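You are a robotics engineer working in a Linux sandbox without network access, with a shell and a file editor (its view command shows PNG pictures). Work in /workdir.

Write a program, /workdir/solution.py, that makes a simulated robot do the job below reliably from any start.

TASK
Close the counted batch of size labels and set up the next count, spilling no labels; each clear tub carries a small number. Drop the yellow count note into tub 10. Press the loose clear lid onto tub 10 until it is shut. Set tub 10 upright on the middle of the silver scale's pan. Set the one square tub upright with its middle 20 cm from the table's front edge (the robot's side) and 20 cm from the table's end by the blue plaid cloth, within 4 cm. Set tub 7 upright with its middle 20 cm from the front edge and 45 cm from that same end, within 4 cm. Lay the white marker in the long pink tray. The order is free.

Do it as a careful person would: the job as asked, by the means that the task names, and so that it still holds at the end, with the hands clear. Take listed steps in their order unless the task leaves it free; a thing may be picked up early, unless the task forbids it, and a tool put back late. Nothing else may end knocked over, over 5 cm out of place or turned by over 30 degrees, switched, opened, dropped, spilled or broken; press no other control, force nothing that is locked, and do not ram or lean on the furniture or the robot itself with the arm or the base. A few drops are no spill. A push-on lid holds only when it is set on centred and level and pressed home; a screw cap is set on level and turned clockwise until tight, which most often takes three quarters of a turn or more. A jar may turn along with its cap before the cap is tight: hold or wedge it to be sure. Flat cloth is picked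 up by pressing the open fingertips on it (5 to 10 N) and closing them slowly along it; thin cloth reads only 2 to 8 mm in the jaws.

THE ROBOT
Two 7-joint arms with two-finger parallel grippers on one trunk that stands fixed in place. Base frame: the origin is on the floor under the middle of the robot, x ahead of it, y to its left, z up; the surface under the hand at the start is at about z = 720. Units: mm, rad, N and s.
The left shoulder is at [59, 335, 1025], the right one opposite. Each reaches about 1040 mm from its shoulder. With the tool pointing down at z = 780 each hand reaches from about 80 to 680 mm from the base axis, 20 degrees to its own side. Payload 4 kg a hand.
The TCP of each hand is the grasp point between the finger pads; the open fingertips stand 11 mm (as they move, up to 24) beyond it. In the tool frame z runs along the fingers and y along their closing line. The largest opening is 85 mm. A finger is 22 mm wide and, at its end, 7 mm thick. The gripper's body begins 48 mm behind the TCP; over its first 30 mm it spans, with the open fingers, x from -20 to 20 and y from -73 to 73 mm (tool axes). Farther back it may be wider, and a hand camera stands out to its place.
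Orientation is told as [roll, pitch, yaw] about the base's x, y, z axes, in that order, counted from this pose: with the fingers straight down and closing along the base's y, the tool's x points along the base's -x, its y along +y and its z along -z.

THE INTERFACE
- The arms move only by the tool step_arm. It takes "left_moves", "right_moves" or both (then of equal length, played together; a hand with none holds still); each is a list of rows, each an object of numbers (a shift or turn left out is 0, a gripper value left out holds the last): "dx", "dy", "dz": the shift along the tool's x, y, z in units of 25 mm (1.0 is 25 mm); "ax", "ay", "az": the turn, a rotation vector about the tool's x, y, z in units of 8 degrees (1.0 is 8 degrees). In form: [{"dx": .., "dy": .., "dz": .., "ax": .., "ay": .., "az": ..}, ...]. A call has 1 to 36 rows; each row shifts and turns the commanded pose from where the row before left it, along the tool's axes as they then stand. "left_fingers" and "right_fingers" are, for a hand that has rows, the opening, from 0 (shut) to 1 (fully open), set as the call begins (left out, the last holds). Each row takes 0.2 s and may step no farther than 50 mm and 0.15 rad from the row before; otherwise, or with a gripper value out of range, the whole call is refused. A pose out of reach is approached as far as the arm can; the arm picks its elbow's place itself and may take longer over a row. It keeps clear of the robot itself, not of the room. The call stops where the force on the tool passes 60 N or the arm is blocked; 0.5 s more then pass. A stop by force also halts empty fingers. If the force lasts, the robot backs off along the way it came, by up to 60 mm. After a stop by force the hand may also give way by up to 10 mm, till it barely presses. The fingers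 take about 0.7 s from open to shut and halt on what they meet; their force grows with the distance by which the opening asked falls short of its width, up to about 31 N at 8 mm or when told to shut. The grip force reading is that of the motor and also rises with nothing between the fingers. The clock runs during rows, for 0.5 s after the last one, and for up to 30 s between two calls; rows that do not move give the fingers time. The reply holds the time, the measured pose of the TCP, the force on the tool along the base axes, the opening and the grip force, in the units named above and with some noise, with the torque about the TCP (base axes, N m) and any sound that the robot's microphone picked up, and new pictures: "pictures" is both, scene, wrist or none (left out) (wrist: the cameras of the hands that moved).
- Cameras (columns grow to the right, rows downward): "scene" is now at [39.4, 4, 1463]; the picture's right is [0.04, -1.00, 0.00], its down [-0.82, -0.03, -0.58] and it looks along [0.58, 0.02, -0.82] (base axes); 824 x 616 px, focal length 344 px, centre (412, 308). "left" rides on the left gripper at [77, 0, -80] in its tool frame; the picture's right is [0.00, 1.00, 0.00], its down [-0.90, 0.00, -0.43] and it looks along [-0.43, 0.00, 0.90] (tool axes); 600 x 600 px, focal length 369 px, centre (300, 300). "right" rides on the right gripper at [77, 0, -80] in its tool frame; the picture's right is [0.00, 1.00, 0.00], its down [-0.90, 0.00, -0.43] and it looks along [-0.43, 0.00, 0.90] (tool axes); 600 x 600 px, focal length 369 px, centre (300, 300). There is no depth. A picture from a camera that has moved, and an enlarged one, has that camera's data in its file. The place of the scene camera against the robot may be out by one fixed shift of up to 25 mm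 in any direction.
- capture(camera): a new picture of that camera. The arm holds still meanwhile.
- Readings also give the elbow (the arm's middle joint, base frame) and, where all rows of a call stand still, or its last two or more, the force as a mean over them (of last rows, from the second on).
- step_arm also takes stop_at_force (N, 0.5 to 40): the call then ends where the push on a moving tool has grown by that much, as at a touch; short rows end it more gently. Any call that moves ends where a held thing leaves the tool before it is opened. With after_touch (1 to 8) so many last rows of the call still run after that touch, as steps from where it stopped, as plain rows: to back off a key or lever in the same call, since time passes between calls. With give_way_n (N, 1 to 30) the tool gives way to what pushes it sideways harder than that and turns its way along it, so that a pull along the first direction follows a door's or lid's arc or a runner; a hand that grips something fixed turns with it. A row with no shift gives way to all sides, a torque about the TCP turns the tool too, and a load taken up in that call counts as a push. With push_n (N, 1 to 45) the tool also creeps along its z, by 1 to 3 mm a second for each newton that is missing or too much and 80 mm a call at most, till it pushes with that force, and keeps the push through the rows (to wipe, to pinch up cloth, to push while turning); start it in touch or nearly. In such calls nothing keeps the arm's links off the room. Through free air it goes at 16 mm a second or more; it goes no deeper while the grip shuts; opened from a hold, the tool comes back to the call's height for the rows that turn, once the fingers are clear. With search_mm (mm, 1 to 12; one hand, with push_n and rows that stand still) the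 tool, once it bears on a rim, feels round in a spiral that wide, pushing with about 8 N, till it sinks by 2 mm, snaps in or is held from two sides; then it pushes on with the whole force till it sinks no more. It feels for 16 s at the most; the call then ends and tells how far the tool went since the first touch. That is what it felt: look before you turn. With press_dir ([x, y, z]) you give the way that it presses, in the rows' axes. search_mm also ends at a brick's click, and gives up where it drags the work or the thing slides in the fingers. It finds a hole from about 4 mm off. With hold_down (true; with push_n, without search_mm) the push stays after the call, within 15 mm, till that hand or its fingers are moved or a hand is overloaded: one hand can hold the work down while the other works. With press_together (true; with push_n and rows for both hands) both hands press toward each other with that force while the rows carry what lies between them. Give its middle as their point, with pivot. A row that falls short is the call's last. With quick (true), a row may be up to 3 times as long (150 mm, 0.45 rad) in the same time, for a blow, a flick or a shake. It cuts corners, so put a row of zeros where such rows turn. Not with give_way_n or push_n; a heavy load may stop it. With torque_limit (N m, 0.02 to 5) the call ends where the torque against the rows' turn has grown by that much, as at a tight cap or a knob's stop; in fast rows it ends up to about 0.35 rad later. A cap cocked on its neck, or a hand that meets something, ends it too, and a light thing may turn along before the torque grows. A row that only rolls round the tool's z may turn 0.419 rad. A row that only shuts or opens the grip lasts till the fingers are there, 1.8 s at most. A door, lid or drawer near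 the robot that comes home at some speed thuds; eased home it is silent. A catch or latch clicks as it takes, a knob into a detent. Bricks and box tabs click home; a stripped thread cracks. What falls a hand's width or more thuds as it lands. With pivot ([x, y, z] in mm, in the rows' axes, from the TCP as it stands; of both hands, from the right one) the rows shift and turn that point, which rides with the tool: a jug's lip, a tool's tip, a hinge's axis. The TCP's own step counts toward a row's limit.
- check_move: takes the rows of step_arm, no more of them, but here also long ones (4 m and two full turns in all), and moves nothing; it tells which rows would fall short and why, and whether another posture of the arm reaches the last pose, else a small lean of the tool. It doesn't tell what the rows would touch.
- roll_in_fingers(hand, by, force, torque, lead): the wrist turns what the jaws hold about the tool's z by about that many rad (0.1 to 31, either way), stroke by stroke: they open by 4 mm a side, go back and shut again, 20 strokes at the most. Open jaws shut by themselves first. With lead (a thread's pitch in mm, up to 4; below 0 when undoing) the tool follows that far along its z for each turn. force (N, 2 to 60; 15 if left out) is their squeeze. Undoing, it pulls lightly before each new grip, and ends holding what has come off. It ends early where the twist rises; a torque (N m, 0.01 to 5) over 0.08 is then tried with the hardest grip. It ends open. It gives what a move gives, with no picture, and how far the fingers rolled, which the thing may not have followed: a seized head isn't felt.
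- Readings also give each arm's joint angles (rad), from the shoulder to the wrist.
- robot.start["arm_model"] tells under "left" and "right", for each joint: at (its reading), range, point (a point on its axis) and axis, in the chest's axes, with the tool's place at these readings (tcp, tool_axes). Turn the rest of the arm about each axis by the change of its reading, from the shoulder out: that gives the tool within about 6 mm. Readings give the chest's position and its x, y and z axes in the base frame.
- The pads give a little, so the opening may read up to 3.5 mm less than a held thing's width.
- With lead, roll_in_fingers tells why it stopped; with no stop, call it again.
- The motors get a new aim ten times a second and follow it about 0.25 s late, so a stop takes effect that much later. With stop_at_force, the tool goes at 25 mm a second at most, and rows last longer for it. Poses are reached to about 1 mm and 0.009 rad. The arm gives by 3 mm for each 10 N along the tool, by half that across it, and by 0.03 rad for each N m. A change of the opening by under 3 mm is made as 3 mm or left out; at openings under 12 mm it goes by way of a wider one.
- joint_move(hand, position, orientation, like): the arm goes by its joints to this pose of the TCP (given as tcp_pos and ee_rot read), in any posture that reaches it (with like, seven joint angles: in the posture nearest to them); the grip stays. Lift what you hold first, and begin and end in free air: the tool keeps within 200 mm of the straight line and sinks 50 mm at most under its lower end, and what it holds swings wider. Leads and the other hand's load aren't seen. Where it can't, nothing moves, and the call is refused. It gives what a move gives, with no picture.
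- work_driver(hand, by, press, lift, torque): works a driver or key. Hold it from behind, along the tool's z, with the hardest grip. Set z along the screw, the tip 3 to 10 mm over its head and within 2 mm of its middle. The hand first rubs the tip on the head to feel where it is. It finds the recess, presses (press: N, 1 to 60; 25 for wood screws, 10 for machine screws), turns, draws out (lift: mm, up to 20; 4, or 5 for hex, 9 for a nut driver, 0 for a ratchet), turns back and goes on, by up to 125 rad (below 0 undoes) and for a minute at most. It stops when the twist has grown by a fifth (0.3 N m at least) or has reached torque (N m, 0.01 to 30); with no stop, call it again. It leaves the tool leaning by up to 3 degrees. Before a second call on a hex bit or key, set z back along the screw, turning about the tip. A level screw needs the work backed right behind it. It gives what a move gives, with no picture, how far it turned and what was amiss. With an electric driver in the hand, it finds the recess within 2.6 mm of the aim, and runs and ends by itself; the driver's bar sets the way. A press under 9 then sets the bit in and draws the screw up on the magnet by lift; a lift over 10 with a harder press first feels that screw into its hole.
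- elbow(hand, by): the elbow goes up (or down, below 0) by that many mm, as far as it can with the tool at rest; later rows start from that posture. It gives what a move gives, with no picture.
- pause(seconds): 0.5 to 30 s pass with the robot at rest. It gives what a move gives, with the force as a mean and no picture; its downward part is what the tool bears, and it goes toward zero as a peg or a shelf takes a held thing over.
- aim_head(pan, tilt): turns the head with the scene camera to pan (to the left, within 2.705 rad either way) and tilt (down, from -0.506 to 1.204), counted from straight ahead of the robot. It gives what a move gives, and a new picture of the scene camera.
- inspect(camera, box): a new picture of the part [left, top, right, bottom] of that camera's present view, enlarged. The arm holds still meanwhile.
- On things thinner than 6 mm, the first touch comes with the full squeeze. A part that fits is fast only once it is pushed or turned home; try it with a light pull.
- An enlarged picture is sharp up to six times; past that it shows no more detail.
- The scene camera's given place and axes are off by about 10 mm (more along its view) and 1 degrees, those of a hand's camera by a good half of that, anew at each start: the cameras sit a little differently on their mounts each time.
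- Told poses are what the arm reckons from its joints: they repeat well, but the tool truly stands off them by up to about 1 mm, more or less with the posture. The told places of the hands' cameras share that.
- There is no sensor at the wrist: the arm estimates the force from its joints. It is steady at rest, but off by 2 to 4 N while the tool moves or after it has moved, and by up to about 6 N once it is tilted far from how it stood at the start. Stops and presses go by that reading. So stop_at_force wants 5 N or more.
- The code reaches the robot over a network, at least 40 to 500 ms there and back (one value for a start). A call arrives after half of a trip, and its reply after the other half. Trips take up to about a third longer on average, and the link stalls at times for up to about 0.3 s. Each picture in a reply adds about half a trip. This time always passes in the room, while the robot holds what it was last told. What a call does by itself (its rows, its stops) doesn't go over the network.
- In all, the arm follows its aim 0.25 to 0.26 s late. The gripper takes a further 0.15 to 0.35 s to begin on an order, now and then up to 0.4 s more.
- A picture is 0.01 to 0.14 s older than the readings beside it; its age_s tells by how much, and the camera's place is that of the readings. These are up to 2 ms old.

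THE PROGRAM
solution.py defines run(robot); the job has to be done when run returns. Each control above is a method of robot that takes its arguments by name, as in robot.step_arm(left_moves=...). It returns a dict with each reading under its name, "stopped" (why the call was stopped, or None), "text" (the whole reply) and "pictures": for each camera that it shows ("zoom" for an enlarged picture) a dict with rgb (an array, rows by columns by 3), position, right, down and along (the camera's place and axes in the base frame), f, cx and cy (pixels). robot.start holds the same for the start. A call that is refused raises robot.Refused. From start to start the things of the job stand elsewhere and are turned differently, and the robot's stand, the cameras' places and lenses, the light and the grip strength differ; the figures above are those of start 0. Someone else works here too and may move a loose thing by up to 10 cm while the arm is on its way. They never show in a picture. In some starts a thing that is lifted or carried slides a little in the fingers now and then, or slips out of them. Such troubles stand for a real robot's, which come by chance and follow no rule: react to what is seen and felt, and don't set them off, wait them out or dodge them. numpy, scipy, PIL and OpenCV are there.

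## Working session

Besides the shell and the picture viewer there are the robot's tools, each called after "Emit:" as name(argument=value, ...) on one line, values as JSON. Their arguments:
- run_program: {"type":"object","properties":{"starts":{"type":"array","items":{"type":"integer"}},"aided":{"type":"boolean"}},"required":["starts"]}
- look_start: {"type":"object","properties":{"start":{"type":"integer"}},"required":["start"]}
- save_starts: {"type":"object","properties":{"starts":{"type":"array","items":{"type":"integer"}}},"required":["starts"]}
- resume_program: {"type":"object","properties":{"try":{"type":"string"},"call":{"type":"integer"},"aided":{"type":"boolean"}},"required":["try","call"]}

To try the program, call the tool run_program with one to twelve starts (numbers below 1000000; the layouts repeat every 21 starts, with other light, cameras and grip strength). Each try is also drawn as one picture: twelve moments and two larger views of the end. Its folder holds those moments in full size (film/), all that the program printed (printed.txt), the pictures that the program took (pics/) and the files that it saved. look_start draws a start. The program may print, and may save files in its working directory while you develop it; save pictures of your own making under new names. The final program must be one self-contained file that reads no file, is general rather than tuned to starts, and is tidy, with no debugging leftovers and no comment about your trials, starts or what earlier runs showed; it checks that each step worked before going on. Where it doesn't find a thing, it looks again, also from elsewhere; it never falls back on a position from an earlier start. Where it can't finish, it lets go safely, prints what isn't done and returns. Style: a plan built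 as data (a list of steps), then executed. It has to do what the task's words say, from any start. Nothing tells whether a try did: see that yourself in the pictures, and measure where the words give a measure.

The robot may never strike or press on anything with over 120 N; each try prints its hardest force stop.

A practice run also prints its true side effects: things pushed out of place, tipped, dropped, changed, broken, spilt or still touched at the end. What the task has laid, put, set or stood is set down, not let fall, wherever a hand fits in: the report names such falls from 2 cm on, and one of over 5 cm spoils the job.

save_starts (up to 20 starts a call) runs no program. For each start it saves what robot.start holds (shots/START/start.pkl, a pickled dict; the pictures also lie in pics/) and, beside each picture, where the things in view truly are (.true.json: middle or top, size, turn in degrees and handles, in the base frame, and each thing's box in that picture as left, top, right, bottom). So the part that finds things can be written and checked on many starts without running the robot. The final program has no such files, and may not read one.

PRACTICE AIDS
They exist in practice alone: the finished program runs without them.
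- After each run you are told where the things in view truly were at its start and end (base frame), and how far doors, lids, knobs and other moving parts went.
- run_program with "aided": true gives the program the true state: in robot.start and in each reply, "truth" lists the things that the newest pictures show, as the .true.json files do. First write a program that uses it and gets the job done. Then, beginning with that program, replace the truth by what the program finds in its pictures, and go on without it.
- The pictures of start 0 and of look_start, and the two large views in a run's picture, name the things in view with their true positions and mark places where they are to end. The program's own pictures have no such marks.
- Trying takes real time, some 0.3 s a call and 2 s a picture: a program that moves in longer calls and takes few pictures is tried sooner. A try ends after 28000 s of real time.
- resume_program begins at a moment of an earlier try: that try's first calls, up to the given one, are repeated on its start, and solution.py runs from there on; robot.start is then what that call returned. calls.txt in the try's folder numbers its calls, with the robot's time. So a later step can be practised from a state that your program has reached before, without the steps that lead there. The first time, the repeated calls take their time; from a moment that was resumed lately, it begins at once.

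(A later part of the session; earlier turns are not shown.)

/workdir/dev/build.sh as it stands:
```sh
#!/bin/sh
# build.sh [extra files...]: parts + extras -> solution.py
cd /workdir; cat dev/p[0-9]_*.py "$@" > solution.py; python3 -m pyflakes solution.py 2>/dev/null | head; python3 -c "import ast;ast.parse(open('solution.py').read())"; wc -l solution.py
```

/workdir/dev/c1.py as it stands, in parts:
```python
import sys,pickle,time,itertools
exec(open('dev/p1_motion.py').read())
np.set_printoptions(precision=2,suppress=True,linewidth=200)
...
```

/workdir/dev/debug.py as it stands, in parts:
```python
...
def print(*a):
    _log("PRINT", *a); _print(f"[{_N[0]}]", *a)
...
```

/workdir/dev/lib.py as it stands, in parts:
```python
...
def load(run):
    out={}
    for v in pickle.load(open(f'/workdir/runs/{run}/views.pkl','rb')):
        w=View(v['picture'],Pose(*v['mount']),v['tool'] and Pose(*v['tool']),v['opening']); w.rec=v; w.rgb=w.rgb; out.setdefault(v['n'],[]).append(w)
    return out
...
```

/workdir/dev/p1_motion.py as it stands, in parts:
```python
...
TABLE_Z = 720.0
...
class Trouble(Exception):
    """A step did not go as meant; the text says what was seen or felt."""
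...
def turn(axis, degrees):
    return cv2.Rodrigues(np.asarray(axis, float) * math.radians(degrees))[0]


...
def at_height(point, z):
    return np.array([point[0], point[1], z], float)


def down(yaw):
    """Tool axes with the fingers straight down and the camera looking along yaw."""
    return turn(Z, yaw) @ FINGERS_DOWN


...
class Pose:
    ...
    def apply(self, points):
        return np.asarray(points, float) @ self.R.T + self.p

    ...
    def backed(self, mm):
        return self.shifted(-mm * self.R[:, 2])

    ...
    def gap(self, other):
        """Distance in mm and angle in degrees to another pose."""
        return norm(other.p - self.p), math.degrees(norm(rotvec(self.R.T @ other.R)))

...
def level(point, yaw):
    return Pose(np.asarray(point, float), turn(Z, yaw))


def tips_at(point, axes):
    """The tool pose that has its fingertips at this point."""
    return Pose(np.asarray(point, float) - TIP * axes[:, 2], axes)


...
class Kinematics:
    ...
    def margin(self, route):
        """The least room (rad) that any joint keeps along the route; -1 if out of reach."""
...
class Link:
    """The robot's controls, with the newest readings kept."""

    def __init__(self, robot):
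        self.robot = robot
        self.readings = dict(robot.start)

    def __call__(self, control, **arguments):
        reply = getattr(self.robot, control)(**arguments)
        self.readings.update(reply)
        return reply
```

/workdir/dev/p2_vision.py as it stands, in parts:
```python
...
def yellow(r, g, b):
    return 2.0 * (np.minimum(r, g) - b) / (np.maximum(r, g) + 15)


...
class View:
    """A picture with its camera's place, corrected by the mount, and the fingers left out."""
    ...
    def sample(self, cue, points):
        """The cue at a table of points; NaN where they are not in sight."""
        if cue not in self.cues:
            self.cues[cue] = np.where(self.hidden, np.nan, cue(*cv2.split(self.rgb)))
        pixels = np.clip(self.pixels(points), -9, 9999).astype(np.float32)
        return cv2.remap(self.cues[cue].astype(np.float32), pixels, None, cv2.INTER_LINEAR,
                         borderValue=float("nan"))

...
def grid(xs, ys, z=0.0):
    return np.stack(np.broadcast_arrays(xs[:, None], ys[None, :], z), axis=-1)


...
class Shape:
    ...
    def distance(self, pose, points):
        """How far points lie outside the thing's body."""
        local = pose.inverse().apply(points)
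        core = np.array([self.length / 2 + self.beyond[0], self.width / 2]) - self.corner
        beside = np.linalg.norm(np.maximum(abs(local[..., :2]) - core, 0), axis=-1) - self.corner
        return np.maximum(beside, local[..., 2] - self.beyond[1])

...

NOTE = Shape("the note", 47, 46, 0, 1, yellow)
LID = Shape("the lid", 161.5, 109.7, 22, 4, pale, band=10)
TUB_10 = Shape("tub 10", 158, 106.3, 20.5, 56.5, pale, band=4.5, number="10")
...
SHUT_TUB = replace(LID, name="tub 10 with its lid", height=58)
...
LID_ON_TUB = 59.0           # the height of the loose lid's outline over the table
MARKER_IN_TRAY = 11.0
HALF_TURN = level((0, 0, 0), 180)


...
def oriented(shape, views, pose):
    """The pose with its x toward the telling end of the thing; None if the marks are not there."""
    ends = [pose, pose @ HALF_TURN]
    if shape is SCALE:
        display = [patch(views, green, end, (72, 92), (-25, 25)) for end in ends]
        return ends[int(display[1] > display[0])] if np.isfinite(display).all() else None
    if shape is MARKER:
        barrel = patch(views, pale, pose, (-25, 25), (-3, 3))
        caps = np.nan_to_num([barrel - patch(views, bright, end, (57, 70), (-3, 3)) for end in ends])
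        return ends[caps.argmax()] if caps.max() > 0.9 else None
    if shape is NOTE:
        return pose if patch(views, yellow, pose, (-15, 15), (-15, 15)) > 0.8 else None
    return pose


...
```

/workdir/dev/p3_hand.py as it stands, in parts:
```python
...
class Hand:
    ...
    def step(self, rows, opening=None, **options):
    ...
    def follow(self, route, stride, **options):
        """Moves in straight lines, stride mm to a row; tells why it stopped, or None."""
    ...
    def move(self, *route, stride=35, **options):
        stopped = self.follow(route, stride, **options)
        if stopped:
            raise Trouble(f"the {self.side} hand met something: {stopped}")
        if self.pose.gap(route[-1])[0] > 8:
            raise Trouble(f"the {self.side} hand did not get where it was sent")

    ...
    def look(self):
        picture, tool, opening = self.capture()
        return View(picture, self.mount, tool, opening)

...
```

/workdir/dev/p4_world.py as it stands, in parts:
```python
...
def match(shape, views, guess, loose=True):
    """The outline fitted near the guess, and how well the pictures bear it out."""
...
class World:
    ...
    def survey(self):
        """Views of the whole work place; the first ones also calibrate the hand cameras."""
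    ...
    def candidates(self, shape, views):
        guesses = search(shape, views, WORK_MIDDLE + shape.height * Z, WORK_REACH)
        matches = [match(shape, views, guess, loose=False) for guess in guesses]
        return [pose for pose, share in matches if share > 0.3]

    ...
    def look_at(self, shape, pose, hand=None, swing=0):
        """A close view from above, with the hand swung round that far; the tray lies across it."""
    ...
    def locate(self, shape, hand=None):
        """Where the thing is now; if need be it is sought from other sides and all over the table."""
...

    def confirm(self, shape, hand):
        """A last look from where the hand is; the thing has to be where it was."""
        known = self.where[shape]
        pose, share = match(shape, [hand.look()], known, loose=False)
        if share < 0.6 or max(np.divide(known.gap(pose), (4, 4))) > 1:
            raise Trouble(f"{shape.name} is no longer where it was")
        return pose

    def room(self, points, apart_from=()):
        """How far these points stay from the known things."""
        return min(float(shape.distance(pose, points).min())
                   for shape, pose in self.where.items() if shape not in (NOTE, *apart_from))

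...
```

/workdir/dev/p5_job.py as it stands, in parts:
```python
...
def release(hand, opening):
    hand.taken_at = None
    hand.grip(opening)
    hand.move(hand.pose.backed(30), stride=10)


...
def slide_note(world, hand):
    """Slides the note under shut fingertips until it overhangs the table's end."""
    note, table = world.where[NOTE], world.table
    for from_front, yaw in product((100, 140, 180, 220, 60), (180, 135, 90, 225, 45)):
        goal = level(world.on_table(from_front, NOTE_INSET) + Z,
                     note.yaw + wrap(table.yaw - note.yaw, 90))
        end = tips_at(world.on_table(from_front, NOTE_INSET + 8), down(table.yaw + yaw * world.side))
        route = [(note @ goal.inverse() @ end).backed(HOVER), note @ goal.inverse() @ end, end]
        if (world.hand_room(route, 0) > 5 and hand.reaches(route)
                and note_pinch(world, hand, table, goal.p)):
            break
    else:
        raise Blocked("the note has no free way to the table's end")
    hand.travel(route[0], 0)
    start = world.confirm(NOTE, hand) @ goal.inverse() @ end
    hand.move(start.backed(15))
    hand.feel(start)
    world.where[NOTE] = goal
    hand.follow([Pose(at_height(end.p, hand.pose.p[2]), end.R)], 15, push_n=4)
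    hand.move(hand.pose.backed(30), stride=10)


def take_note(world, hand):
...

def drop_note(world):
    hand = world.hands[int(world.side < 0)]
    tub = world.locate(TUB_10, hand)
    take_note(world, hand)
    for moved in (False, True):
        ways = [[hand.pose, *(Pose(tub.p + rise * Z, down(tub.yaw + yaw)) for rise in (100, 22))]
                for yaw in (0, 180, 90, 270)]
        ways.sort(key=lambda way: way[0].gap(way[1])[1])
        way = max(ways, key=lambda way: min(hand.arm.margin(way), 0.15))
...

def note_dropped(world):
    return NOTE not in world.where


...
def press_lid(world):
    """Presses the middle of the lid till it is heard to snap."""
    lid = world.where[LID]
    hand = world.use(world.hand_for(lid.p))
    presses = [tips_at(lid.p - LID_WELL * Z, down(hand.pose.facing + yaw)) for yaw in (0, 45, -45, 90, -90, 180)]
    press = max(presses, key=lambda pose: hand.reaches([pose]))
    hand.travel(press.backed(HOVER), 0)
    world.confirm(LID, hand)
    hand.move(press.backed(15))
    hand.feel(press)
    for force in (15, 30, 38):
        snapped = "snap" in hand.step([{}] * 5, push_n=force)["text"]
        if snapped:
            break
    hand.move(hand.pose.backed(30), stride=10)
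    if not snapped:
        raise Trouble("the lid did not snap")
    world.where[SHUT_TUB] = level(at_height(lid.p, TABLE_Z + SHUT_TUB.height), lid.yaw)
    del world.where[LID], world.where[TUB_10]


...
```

View /workdir/my/a.png

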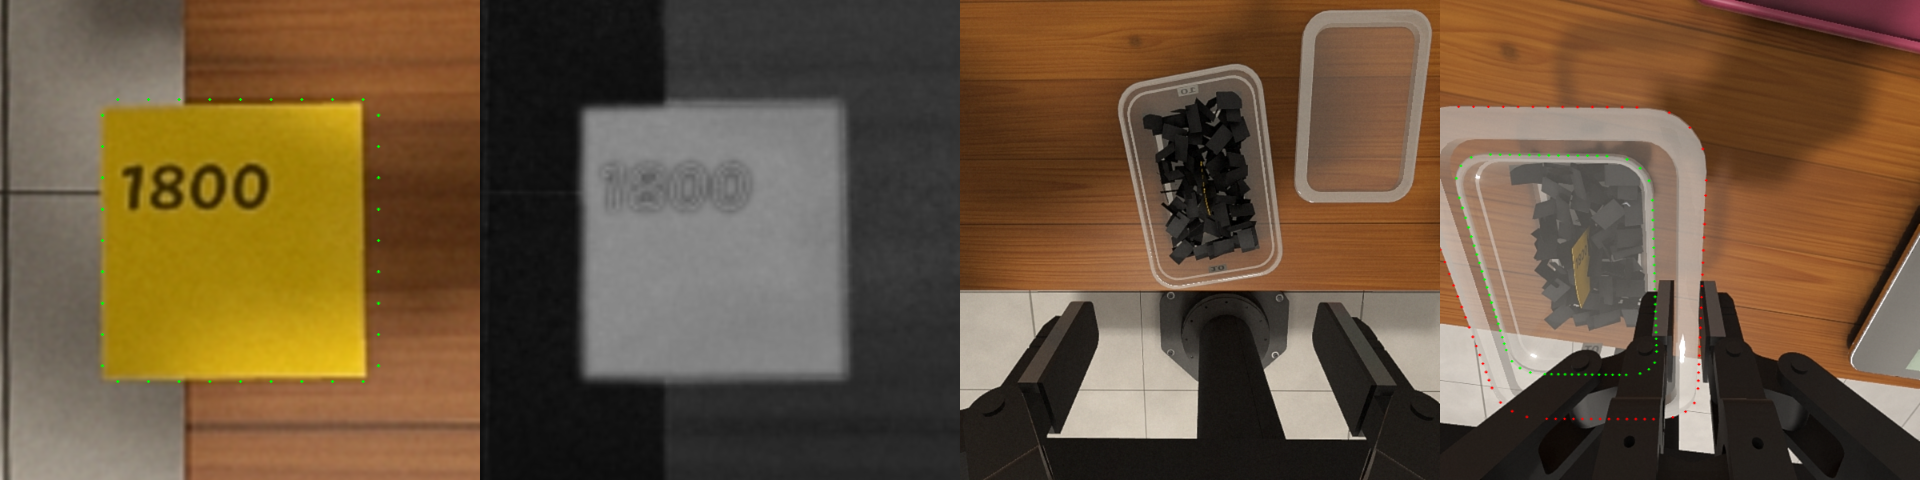

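```bash
cd /workdir && cat > dev/ed.py <<'EOF'
p1,p2,p3,p4,p5=[f'/workdir/dev/{x}.py' for x in ('p1_motion','p2_vision','p3_hand','p4_world','p5_job')]
def sub(f,a,b,n=1):
    s=open(f).read(); assert s.count(a)>=1,(f,a); open(f,'w').write(s.replace(a,b) if n==0 else s.replace(a,b,n))
def block(f,start,end,new):
    s=open(f).read(); a=s.index(start); b=s.index(end,a+1); open(f,'w').write(s[:a]+new+s[b:])
EOF
python3 - <<'EOF'
exec(open('/workdir/dev/ed.py').read())
sub(p2,'"the note", 47, 46,','"the note", 46, 45.5,')
sub(p1,'''        self.readings = dict(robot.start)
''','''        self.readings = dict(robot.start)
        self.heard = ""
''')
sub(p1,'''        self.readings.update(reply)
''','''        self.readings.update(reply)
        self.heard += "".join(line for line in reply["text"].splitlines() if "heard" in line)
''')
sub(p1,"with the newest readings kept.","with the newest readings and all sounds kept.")
block(p5,'def drop_note','def note_dropped','''def way_to_drop(hand, tub):
    """From where the hand is to over the tub, then down with a lean so that the note falls flat."""
    ways = []
    for yaw, lean in product((0, 180, 90, 270), (-30, 30)):
        upright = down(tub.yaw + yaw)
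        leaning = upright @ turn(X, lean)
        ways.append([hand.pose, Pose(tub.p + 100 * Z, upright),
                     tips_at(tub.p - 10 * Z, leaning).backed(15)])
    ways.sort(key=lambda way: way[0].gap(way[1])[1])
    return max(ways, key=lambda way: min(hand.arm.margin(way), 0.15))


def drop_note(world):
    hand = world.hands[int(world.side < 0)]
    tub = world.locate(TUB_10, hand)
    take_note(world, hand)
    hand.move(way_to_drop(hand, tub)[1], stride=25)
    if not world.is_still_there(TUB_10, hand):
        tub = world.locate(TUB_10, hand)
    way = way_to_drop(hand, tub)
    hand.move(way[1], stride=25)
    hand.move(way[2], stride=15, stop_at_force=8)
    if hand.opening < 0.5:
        raise Trouble("the note is no longer in the jaws")
    release(hand, 28)
    floor = tub.apply(grid(np.arange(-70, 70), np.arange(-45, 45), -35))
    in_sight = np.sum(world.look_at(TUB_10, tub, hand).sample(yellow, floor) > NOTE_YELLOW) > 100
    for note in [] if in_sight else world.candidates(NOTE, world.survey()):
        if TUB_10.distance(tub, note.p) > 0:
            world.where[NOTE] = note
            raise Trouble("the note lies outside tub 10")
    del world.where[NOTE]


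''')
sub(p2,"(-15, 15), (-15, 15)) > 0.8 else None","(-15, 15), (-15, 15)) > NOTE_YELLOW else None")
sub(p2,"MARKER_IN_TRAY = 11.0\n","MARKER_IN_TRAY = 11.0\nNOTE_YELLOW = 1.1           # yellower than any wood\n")
block(p4,'    def confirm','    def room','''    def is_still_there(self, shape, hand):
        """A last look from where the hand is; what is still in its place is noted more exactly."""
        known = self.where[shape]
        pose, share = match(shape, [hand.look()], known, loose=False)
        if share < 0.6 or max(np.divide(known.gap(pose), (4, 4))) > 1:
            return False
        self.where[shape] = pose
        return True

    def confirm(self, shape, hand):
        if not self.is_still_there(shape, hand):
            raise Trouble(f"{shape.name} is no longer where it was")
        return self.where[shape]

''')
sub(p5,'''    for force in (15, 30, 38):
        snapped = "snap" in hand.step([{}] * 5, push_n=force)["text"]
        if snapped:
            break
    hand.move(hand.pose.backed(30), stride=10)
    if not snapped:
        raise Trouble("the lid did not snap")
    world.where[SHUT_TUB] = level(at_height(lid.p, TABLE_Z + SHUT_TUB.height), lid.yaw)
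    del world.where[LID], world.where[TUB_10]
''','''    world.link.heard = ""
    for force in (15, 30, 38):
        if "snap" not in world.link.heard:
            hand.step([{}] * 5, push_n=force)
    hand.follow([hand.pose.backed(40)], 10)
    if "snap" not in world.link.heard:
        raise Trouble("the lid did not snap")
    world.where[SHUT_TUB] = level(at_height(lid.p, TABLE_Z + SHUT_TUB.height), lid.yaw)
    del world.where[LID], world.where[TUB_10]
''')
sub(p5,'''push_n=4)
    hand.move(hand.pose.backed(30), stride=10)''','''push_n=4)
    hand.follow([hand.pose.backed(30)], 10)''')
EOF
cat > dev/t2.py <<'EOF'
exec(open('dev/lib.py').read())
for st in range(0,40):
    s=pickle.load(open(f'shots/{st}/start.pkl','rb')); out=''
    for cam in ('left',):
        f=glob.glob(f'shots/{st}/pics/*{cam}.true.json')[0]
        import json; d=json.load(open(f)); d=d if isinstance(d,list) else d.get('things',d)
        t=[x for x in d if x['name']=='count note']
        v=View(s['pictures'][cam]); y=yellow(*cv2.split(cv2.blur(v.rgb,(3,3)))); m=np.ones(y.shape,bool)
        if t:
            l,tp,r,b=map(int,t[0]['box']); out+=f" note {np.percentile(y[max(tp,0):b,max(l,0):r],75):.2f}"; m[max(tp-5,0):b+5,max(l-5,0):r+5]=0
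        out+=f" rest99 {np.percentile(y[m],99):.2f} 99.9 {np.percentile(y[m],99.9):.2f}"
    print(st,out,end=' |' if st%2==0 else '\n')
EOF
python3 dev/t2.py; dev/build.sh dev/debug.py
```

```text
0  note 1.39 rest99 0.98 99.9 1.04 |1  note 1.35 rest99 0.86 99.9 0.98
2  note 1.36 rest99 0.81 99.9 0.93 |3  note 1.33 rest99 0.91 99.9 1.00
4  note 1.34 rest99 0.89 99.9 1.01 |5  note 1.35 rest99 0.85 99.9 0.98
6  note 1.43 rest99 0.93 99.9 1.01 |7  note 1.34 rest99 0.90 99.9 0.99
8  note 1.38 rest99 0.84 99.9 0.97 |9  note 1.33 rest99 0.95 99.9 1.02
10  note 1.36 rest99 0.93 99.9 1.01 |11  note 1.38 rest99 0.86 99.9 0.94
12  note 1.29 rest99 0.99 99.9 1.06 |13  note 1.33 rest99 0.94 99.9 1.01
14  note 1.30 rest99 0.93 99.9 1.02 |15  note 1.37 rest99 0.91 99.9 1.00
16  note 1.32 rest99 0.94 99.9 1.02 |17  note 1.15 rest99 0.91 99.9 1.01
18  note 1.45 rest99 0.93 99.9 1.03 |19  note 1.34 rest99 0.88 99.9 0.97
20  note 1.23 rest99 0.95 99.9 1.04 |21  note 1.26 rest99 0.94 99.9 1.01
22  note 1.33 rest99 0.91 99.9 1.01 |23  note 1.37 rest99 0.88 99.9 0.98
24  note 1.10 rest99 0.96 99.9 1.03 |25  note 1.24 rest99 0.96 99.9 1.03
26  note 1.44 rest99 0.90 99.9 0.99 |27  note 1.36 rest99 0.87 99.9 0.98
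28  note 1.06 rest99 0.97 99.9 1.07 |29  note 1.32 rest99 0.82 99.9 0.93
30  note 1.21 rest99 0.95 99.9 1.02 |31  note 1.31 rest99 0.96 99.9 1.02
32  note 1.19 rest99 0.93 99.9 1.02 |33  note 1.39 rest99 0.91 99.9 1.01
34  note 1.40 rest99 0.91 99.9 1.01 |35  note 1.25 rest99 0.96 99.9 1.04
36  note 1.25 rest99 0.88 99.9 0.96 |37  note 1.38 rest99 0.84 99.9 0.97
38  note 1.16 rest99 0.96 99.9 1.02 |39  note 1.38 rest99 0.95 99.9 1.04
1442 solution.py
```

```bash
cd /workdir && sed -i 's/^NOTE_YELLOW = 1.1 .*/NOTE_YELLOW = 0.9/' dev/p2_vision.py && dev/build.sh dev/debug.py
```

```text
1442 solution.py
```

Emit:
run_program(starts=[8,0], aided=true)

```text
start 8: the program ran to its end; ended at 782 s after 406 calls; force stops 0; side effects: none; picture: runs/015_start8/film.png
truly, at the start (base frame, mm): count note middle [590.0, 310.0, 721.0], its own corners [[561.0, 323.0, 722.0], [576.0, 281.0, 722.0], [619.0, 297.0, 720.0], [604.0, 338.0, 720.0]], 100% lying open; number 10 tub middle [487.0, 70.0, 749.0], turned 99.0 degrees; kitchen scale pan top [538.0, -250.0, 738.0], turned -90.0 degrees; marker pen middle [784.0, 58.0, 727.0], turned -37.0 degrees; pen tray top [675.0, -185.0, 724.0], turned -90.0 degrees; number 7 tub middle [878.0, -34.0, 742.0], turned -101.0 degrees; square number 8 tub middle [800.0, 256.0, 756.0], turned -90.0 degrees; tub lid middle [550.0, -70.0, 723.0], turned -90.0 degrees; kitchen scale middle [520.0, -250.0, 729.0], turned -90.0 degrees; kitchen scale tare button middle [434.0, -305.0, 739.0], slid to -0.0 (shut 0.0, open 2.0); long pink tray middle [675.0, -185.0, 725.0], turned -90.0 degrees; xxxl size label middle [742.0, 232.0, 728.0], its own corners [[749.0, 244.0, 730.0], [736.0, 243.0, 725.0], [735.0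, 220.0, 726.0], [748.0, 220.0, 733.0]], 100% lying open; count slip middle [676.0, -3.0, 724.0], its own corners [[665.0, 5.0, 725.0], [670.0, -16.0, 725.0], [688.0, -12.0, 725.0], [683.0, 10.0, 725.0]], 100% lying open; xxxl size label middle [750.0, 264.0, 729.0], its own corners [[759.0, 274.0, 730.0], [745.0, 277.0, 729.0], [741.0, 253.0, 728.0], [754.0, 251.0, 730.0]], 100% lying open; xxxl size label middle [748.0, 293.0, 727.0], its own corners [[753.0, 306.0, 725.0], [739.0, 304.0, 725.0], [742.0, 280.0, 727.0], [756.0, 282.0, 728.0]], 100% lying open; xxxl size label middle [748.0, 224.0, 729.0], its own corners [[744.0, 237.0, 727.0], [757.0, 235.0, 731.0], [753.0, 211.0, 731.0], [740.0, 213.0, 728.0]], 100% lying open
truly, at the end (base frame, mm): count note middle [571.0, -250.0, 743.0], its own corners [[602.0, -247.0, 746.0], [569.0, -219.0, 744.0], [540.0, -254.0, 743.0], [573.0, -282.0, 745.0]], 100% lying open; number 10 tub middle [537.0, -245.0, 767.0], turned 92.0 degrees; kitchen scale pan top [538.0, -250.0, 738.0], turned -90.0 degrees; marker pen middle [678.0, -188.0, 731.0], turned 0.0 degrees; pen tray top [676.0, -185.0, 724.0], turned -90.0 degrees; number 7 tub middle [580.0, 96.0, 742.0], turned -101.0 degrees; square number 8 tub middle [580.0, 347.0, 756.0], turned -90.0 degrees; xxxl size label middle [529.0, 384.0, 727.0], its own corners [[534.0, 397.0, 725.0], [520.0, 394.0, 726.0], [523.0, 371.0, 727.0], [537.0, 373.0, 728.0]], 100% lying open; xxxl size label middle [545.0, 397.0, 728.0], its own corners [[534.0, 406.0, 726.0], [532.0, 392.0, 727.0], [555.0, 387.0, 729.0], [558.0, 401.0, 728.0]], 100% lying open; xxxl size label middle [535.0, 377.0, 730.0], its own corners [[538.0, 364.0, 731.0], [548.0, 374.0, 732.0], [531.0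, 391.0, 728.0], [521.0, 380.0, 728.0]], 100% lying open; xxxl size label middle [549.0, 392.0, 727.0], its own corners [[561.0, 386.0, 728.0], [549.0, 379.0, 727.0], [536.0, 399.0, 726.0], [548.0, 406.0, 726.0]], 100% lying open; xxxl size label middle [562.0, 401.0, 729.0], its own corners [[550.0, 408.0, 729.0], [551.0, 394.0, 730.0], [575.0, 395.0, 728.0], [574.0, 409.0, 727.0]], 100% lying open; xxxl size label middle [531.0, 373.0, 726.0], its own corners [[543.0, 365.0, 726.0], [530.0, 359.0, 728.0], [520.0, 381.0, 725.0], [533.0, 387.0, 726.0]], 100% lying open; kitchen scale tare button middle [434.0, -305.0, 739.0], slid to -0.0 (shut 0.0, open 2.0); xxxl size label middle [549.0, 389.0, 726.0], its own corners [[537.0, 396.0, 726.0], [537.0, 382.0, 726.0], [561.0, 381.0, 726.0], [561.0, 395.0, 726.0]], 100% lying open; xxxl size label middle [558.0, 387.0, 730.0], its own corners [[572.0, 387.0, 730.0], [564.0, 375.0, 729.0], [544.0, 388.0, 731.0], [552.0, 400.0, 732.0]], 100% lying open
truly, parts that move: kitchen scale tare button slides from 0 (shut) to 2 (open) mm: -0 at the start, -0 to -0 on the way, -0 at the end
[96] press the lid onto tub 10: what the right hand held has left its fingers
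[119] press the lid onto tub 10: tub 10 is no longer where it was
[144] press the lid onto tub 10: what the right hand held has left its fingers
[206] set tub 7 in its place: the place for tub 7 is taken
[376] set tub 10 on the scale: tub 10 with its lid is not to be seen
[406] Not done: set tub 10 on the scale.
calls 406 cpu 35

start 0: the program ran to its end; ended at 1064 s after 469 calls; force stops 0; side effects: none; picture: runs/015_start0/film.png
truly, at the start (base frame, mm): count note middle [490.0, 260.0, 721.0], its own corners [[461.0, 273.0, 722.0], [476.0, 232.0, 722.0], [519.0, 247.0, 720.0], [504.0, 288.0, 720.0]], 100% lying open; number 10 tub middle [490.0, 40.0, 749.0], turned -90.0 degrees; kitchen scale pan top [438.0, -300.0, 738.0], turned -90.0 degrees; marker pen middle [684.0, 8.0, 727.0], turned -37.0 degrees; pen tray top [575.0, -299.0, 724.0], turned 92.0 degrees; number 7 tub middle [778.0, -84.0, 742.0], turned -101.0 degrees; square number 8 tub middle [700.0, 206.0, 756.0], turned -90.0 degrees; xxxl size label middle [642.0, 182.0, 728.0], its own corners [[648.0, 194.0, 730.0], [636.0, 193.0, 725.0], [635.0, 170.0, 726.0], [648.0, 170.0, 733.0]], 100% lying open; xxxl size label middle [648.0, 174.0, 729.0], its own corners [[644.0, 187.0, 727.0], [657.0, 185.0, 731.0], [653.0, 161.0, 731.0], [640.0, 163.0, 728.0]], 100% lying open; xxxl size label middle [649.0, 176.0, 728.0], its own corners [[659.0, 167.0, 730.0], [662.0, 181.0, 730.0], [640.0, 185.0, 725.0], [637.0, 172.0, 725.0]], 100% lying open; xxxl size label middle [650.0, 214.0, 729.0], its own corners [[659.0, 224.0, 730.0], [645.0, 227.0, 729.0], [641.0, 203.0, 728.0], [654.0, 201.0, 730.0]], 100% lying open; xxl size label middle [651.0, 198.0, 727.0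], its own corners [[653.0, 184.0, 726.0], [640.0, 190.0, 725.0], [649.0, 212.0, 728.0], [662.0, 206.0, 728.0]], 100% lying open; xxxl size label middle [657.0, 208.0, 731.0], its own corners [[649.0, 197.0, 732.0], [643.0, 209.0, 732.0], [665.0, 219.0, 730.0], [671.0, 206.0, 730.0]], 100% lying open; xxxl size label middle [661.0, 207.0, 732.0], its own corners [[648.0, 205.0, 733.0], [657.0, 194.0, 734.0], [675.0, 210.0, 730.0], [665.0, 221.0, 731.0]], 100% lying open; xxxl size label middle [656.0, 165.0, 727.0], its own corners [[665.0, 175.0, 728.0], [652.0, 178.0, 726.0], [647.0, 155.0, 726.0], [660.0, 152.0, 727.0]], 100% lying open; xxxl size label middle [659.0, 199.0, 729.0], its own corners [[661.0, 185.0, 729.0], [649.0, 190.0, 729.0], [657.0, 213.0, 729.0], [670.0, 207.0, 729.0]], 100% lying open
truly, at the end (base frame, mm): count note middle [479.0, -310.0, 761.0], its own corners [[498.0, -330.0, 744.0], [504.0, -291.0, 763.0], [460.0, -292.0, 779.0], [455.0, -331.0, 759.0]], 97% lying open; number 10 tub middle [436.0, -293.0, 767.0], turned -89.0 degrees; kitchen scale pan top [438.0, -300.0, 738.0], turned -90.0 degrees; marker pen middle [576.0, -299.0, 731.0], turned 3.0 degrees; pen tray top [574.0, -299.0, 724.0], turned 92.0 degrees; number 7 tub middle [778.0, -84.0, 742.0], turned -101.0 degrees; square number 8 tub middle [484.0, 295.0, 756.0], turned -89.0 degrees; tub lid middle [436.0, -293.0, 795.0], turned -90.0 degrees; kitchen scale tare button middle [334.0, -355.0, 739.0], slid to -0.0 (shut 0.0, open 2.0); xxxl size label middle [465.0, 349.0, 729.0], its own corners [[453.0, 355.0, 729.0], [454.0, 341.0, 730.0], [478.0, 343.0, 728.0], [477.0, 357.0, 727.0]], 100% lying open; xxxl size label middle [485.0, 346.0, 730.0], its own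 corners [[496.0, 354.0, 728.0], [483.0, 359.0, 725.0], [474.0, 337.0, 731.0], [487.0, 333.0, 734.0]], 100% lying open; xxxl size label middle [461.0, 335.0, 730.0], its own corners [[475.0, 334.0, 729.0], [467.0, 323.0, 729.0], [447.0, 336.0, 731.0], [455.0, 348.0, 732.0]], 100% lying open; count slip middle [580.0, -481.0, 724.0], its own corners [[591.0, -489.0, 725.0], [585.0, -467.0, 725.0], [568.0, -472.0, 725.0], [574.0, -494.0, 725.0]], 100% lying open; xxxl size label middle [437.0, 325.0, 730.0], its own corners [[441.0, 312.0, 731.0], [450.0, 322.0, 732.0], [434.0, 338.0, 727.0], [424.0, 328.0, 728.0]], 100% lying open; xxxl size label middle [470.0, 324.0, 731.0], its own corners [[457.0, 325.0, 731.0], [465.0, 336.0, 731.0], [484.0, 322.0, 730.0], [475.0, 311.0, 730.0]], 100% lying open; xxxl size label middle [500.0, 332.0, 730.0], its own corners [[502.0, 319.0, 729.0], [513.0, 327.0, 730.0], [498.0, 346.0, 729.0], [487.0, 337.0, 730.0]], 100% lying open
truly, parts that move: kitchen scale tare button slides from 0 (shut) to 2 (open) mm: -0 at the start, -0 to -0 on the way, -0 at the end
[295] set tub 10 on the scale: no hand can bring tub 10 with its lid to its place
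[302] set the square tub in its place: the square tub is no longer where it was
[378] set tub 7 in its place: tub 7 is no longer where it was
[390] set tub 7 in its place: tub 7 is no longer where it was
[402] set tub 7 in its place: tub 7 is no longer where it was
[425] set tub 10 on the scale: no hand can bring tub 10 with its lid to its place
[437] set tub 7 in its place: tub 7 is no longer where it was
[449] set tub 7 in its place: tub 7 is no longer where it was
[461] set tub 7 in its place: tub 7 is no longer where it was
[469] Not done: set tub 10 on the scale.
[469] Not done: set tub 7 in its place.
calls 469 cpu 46
```

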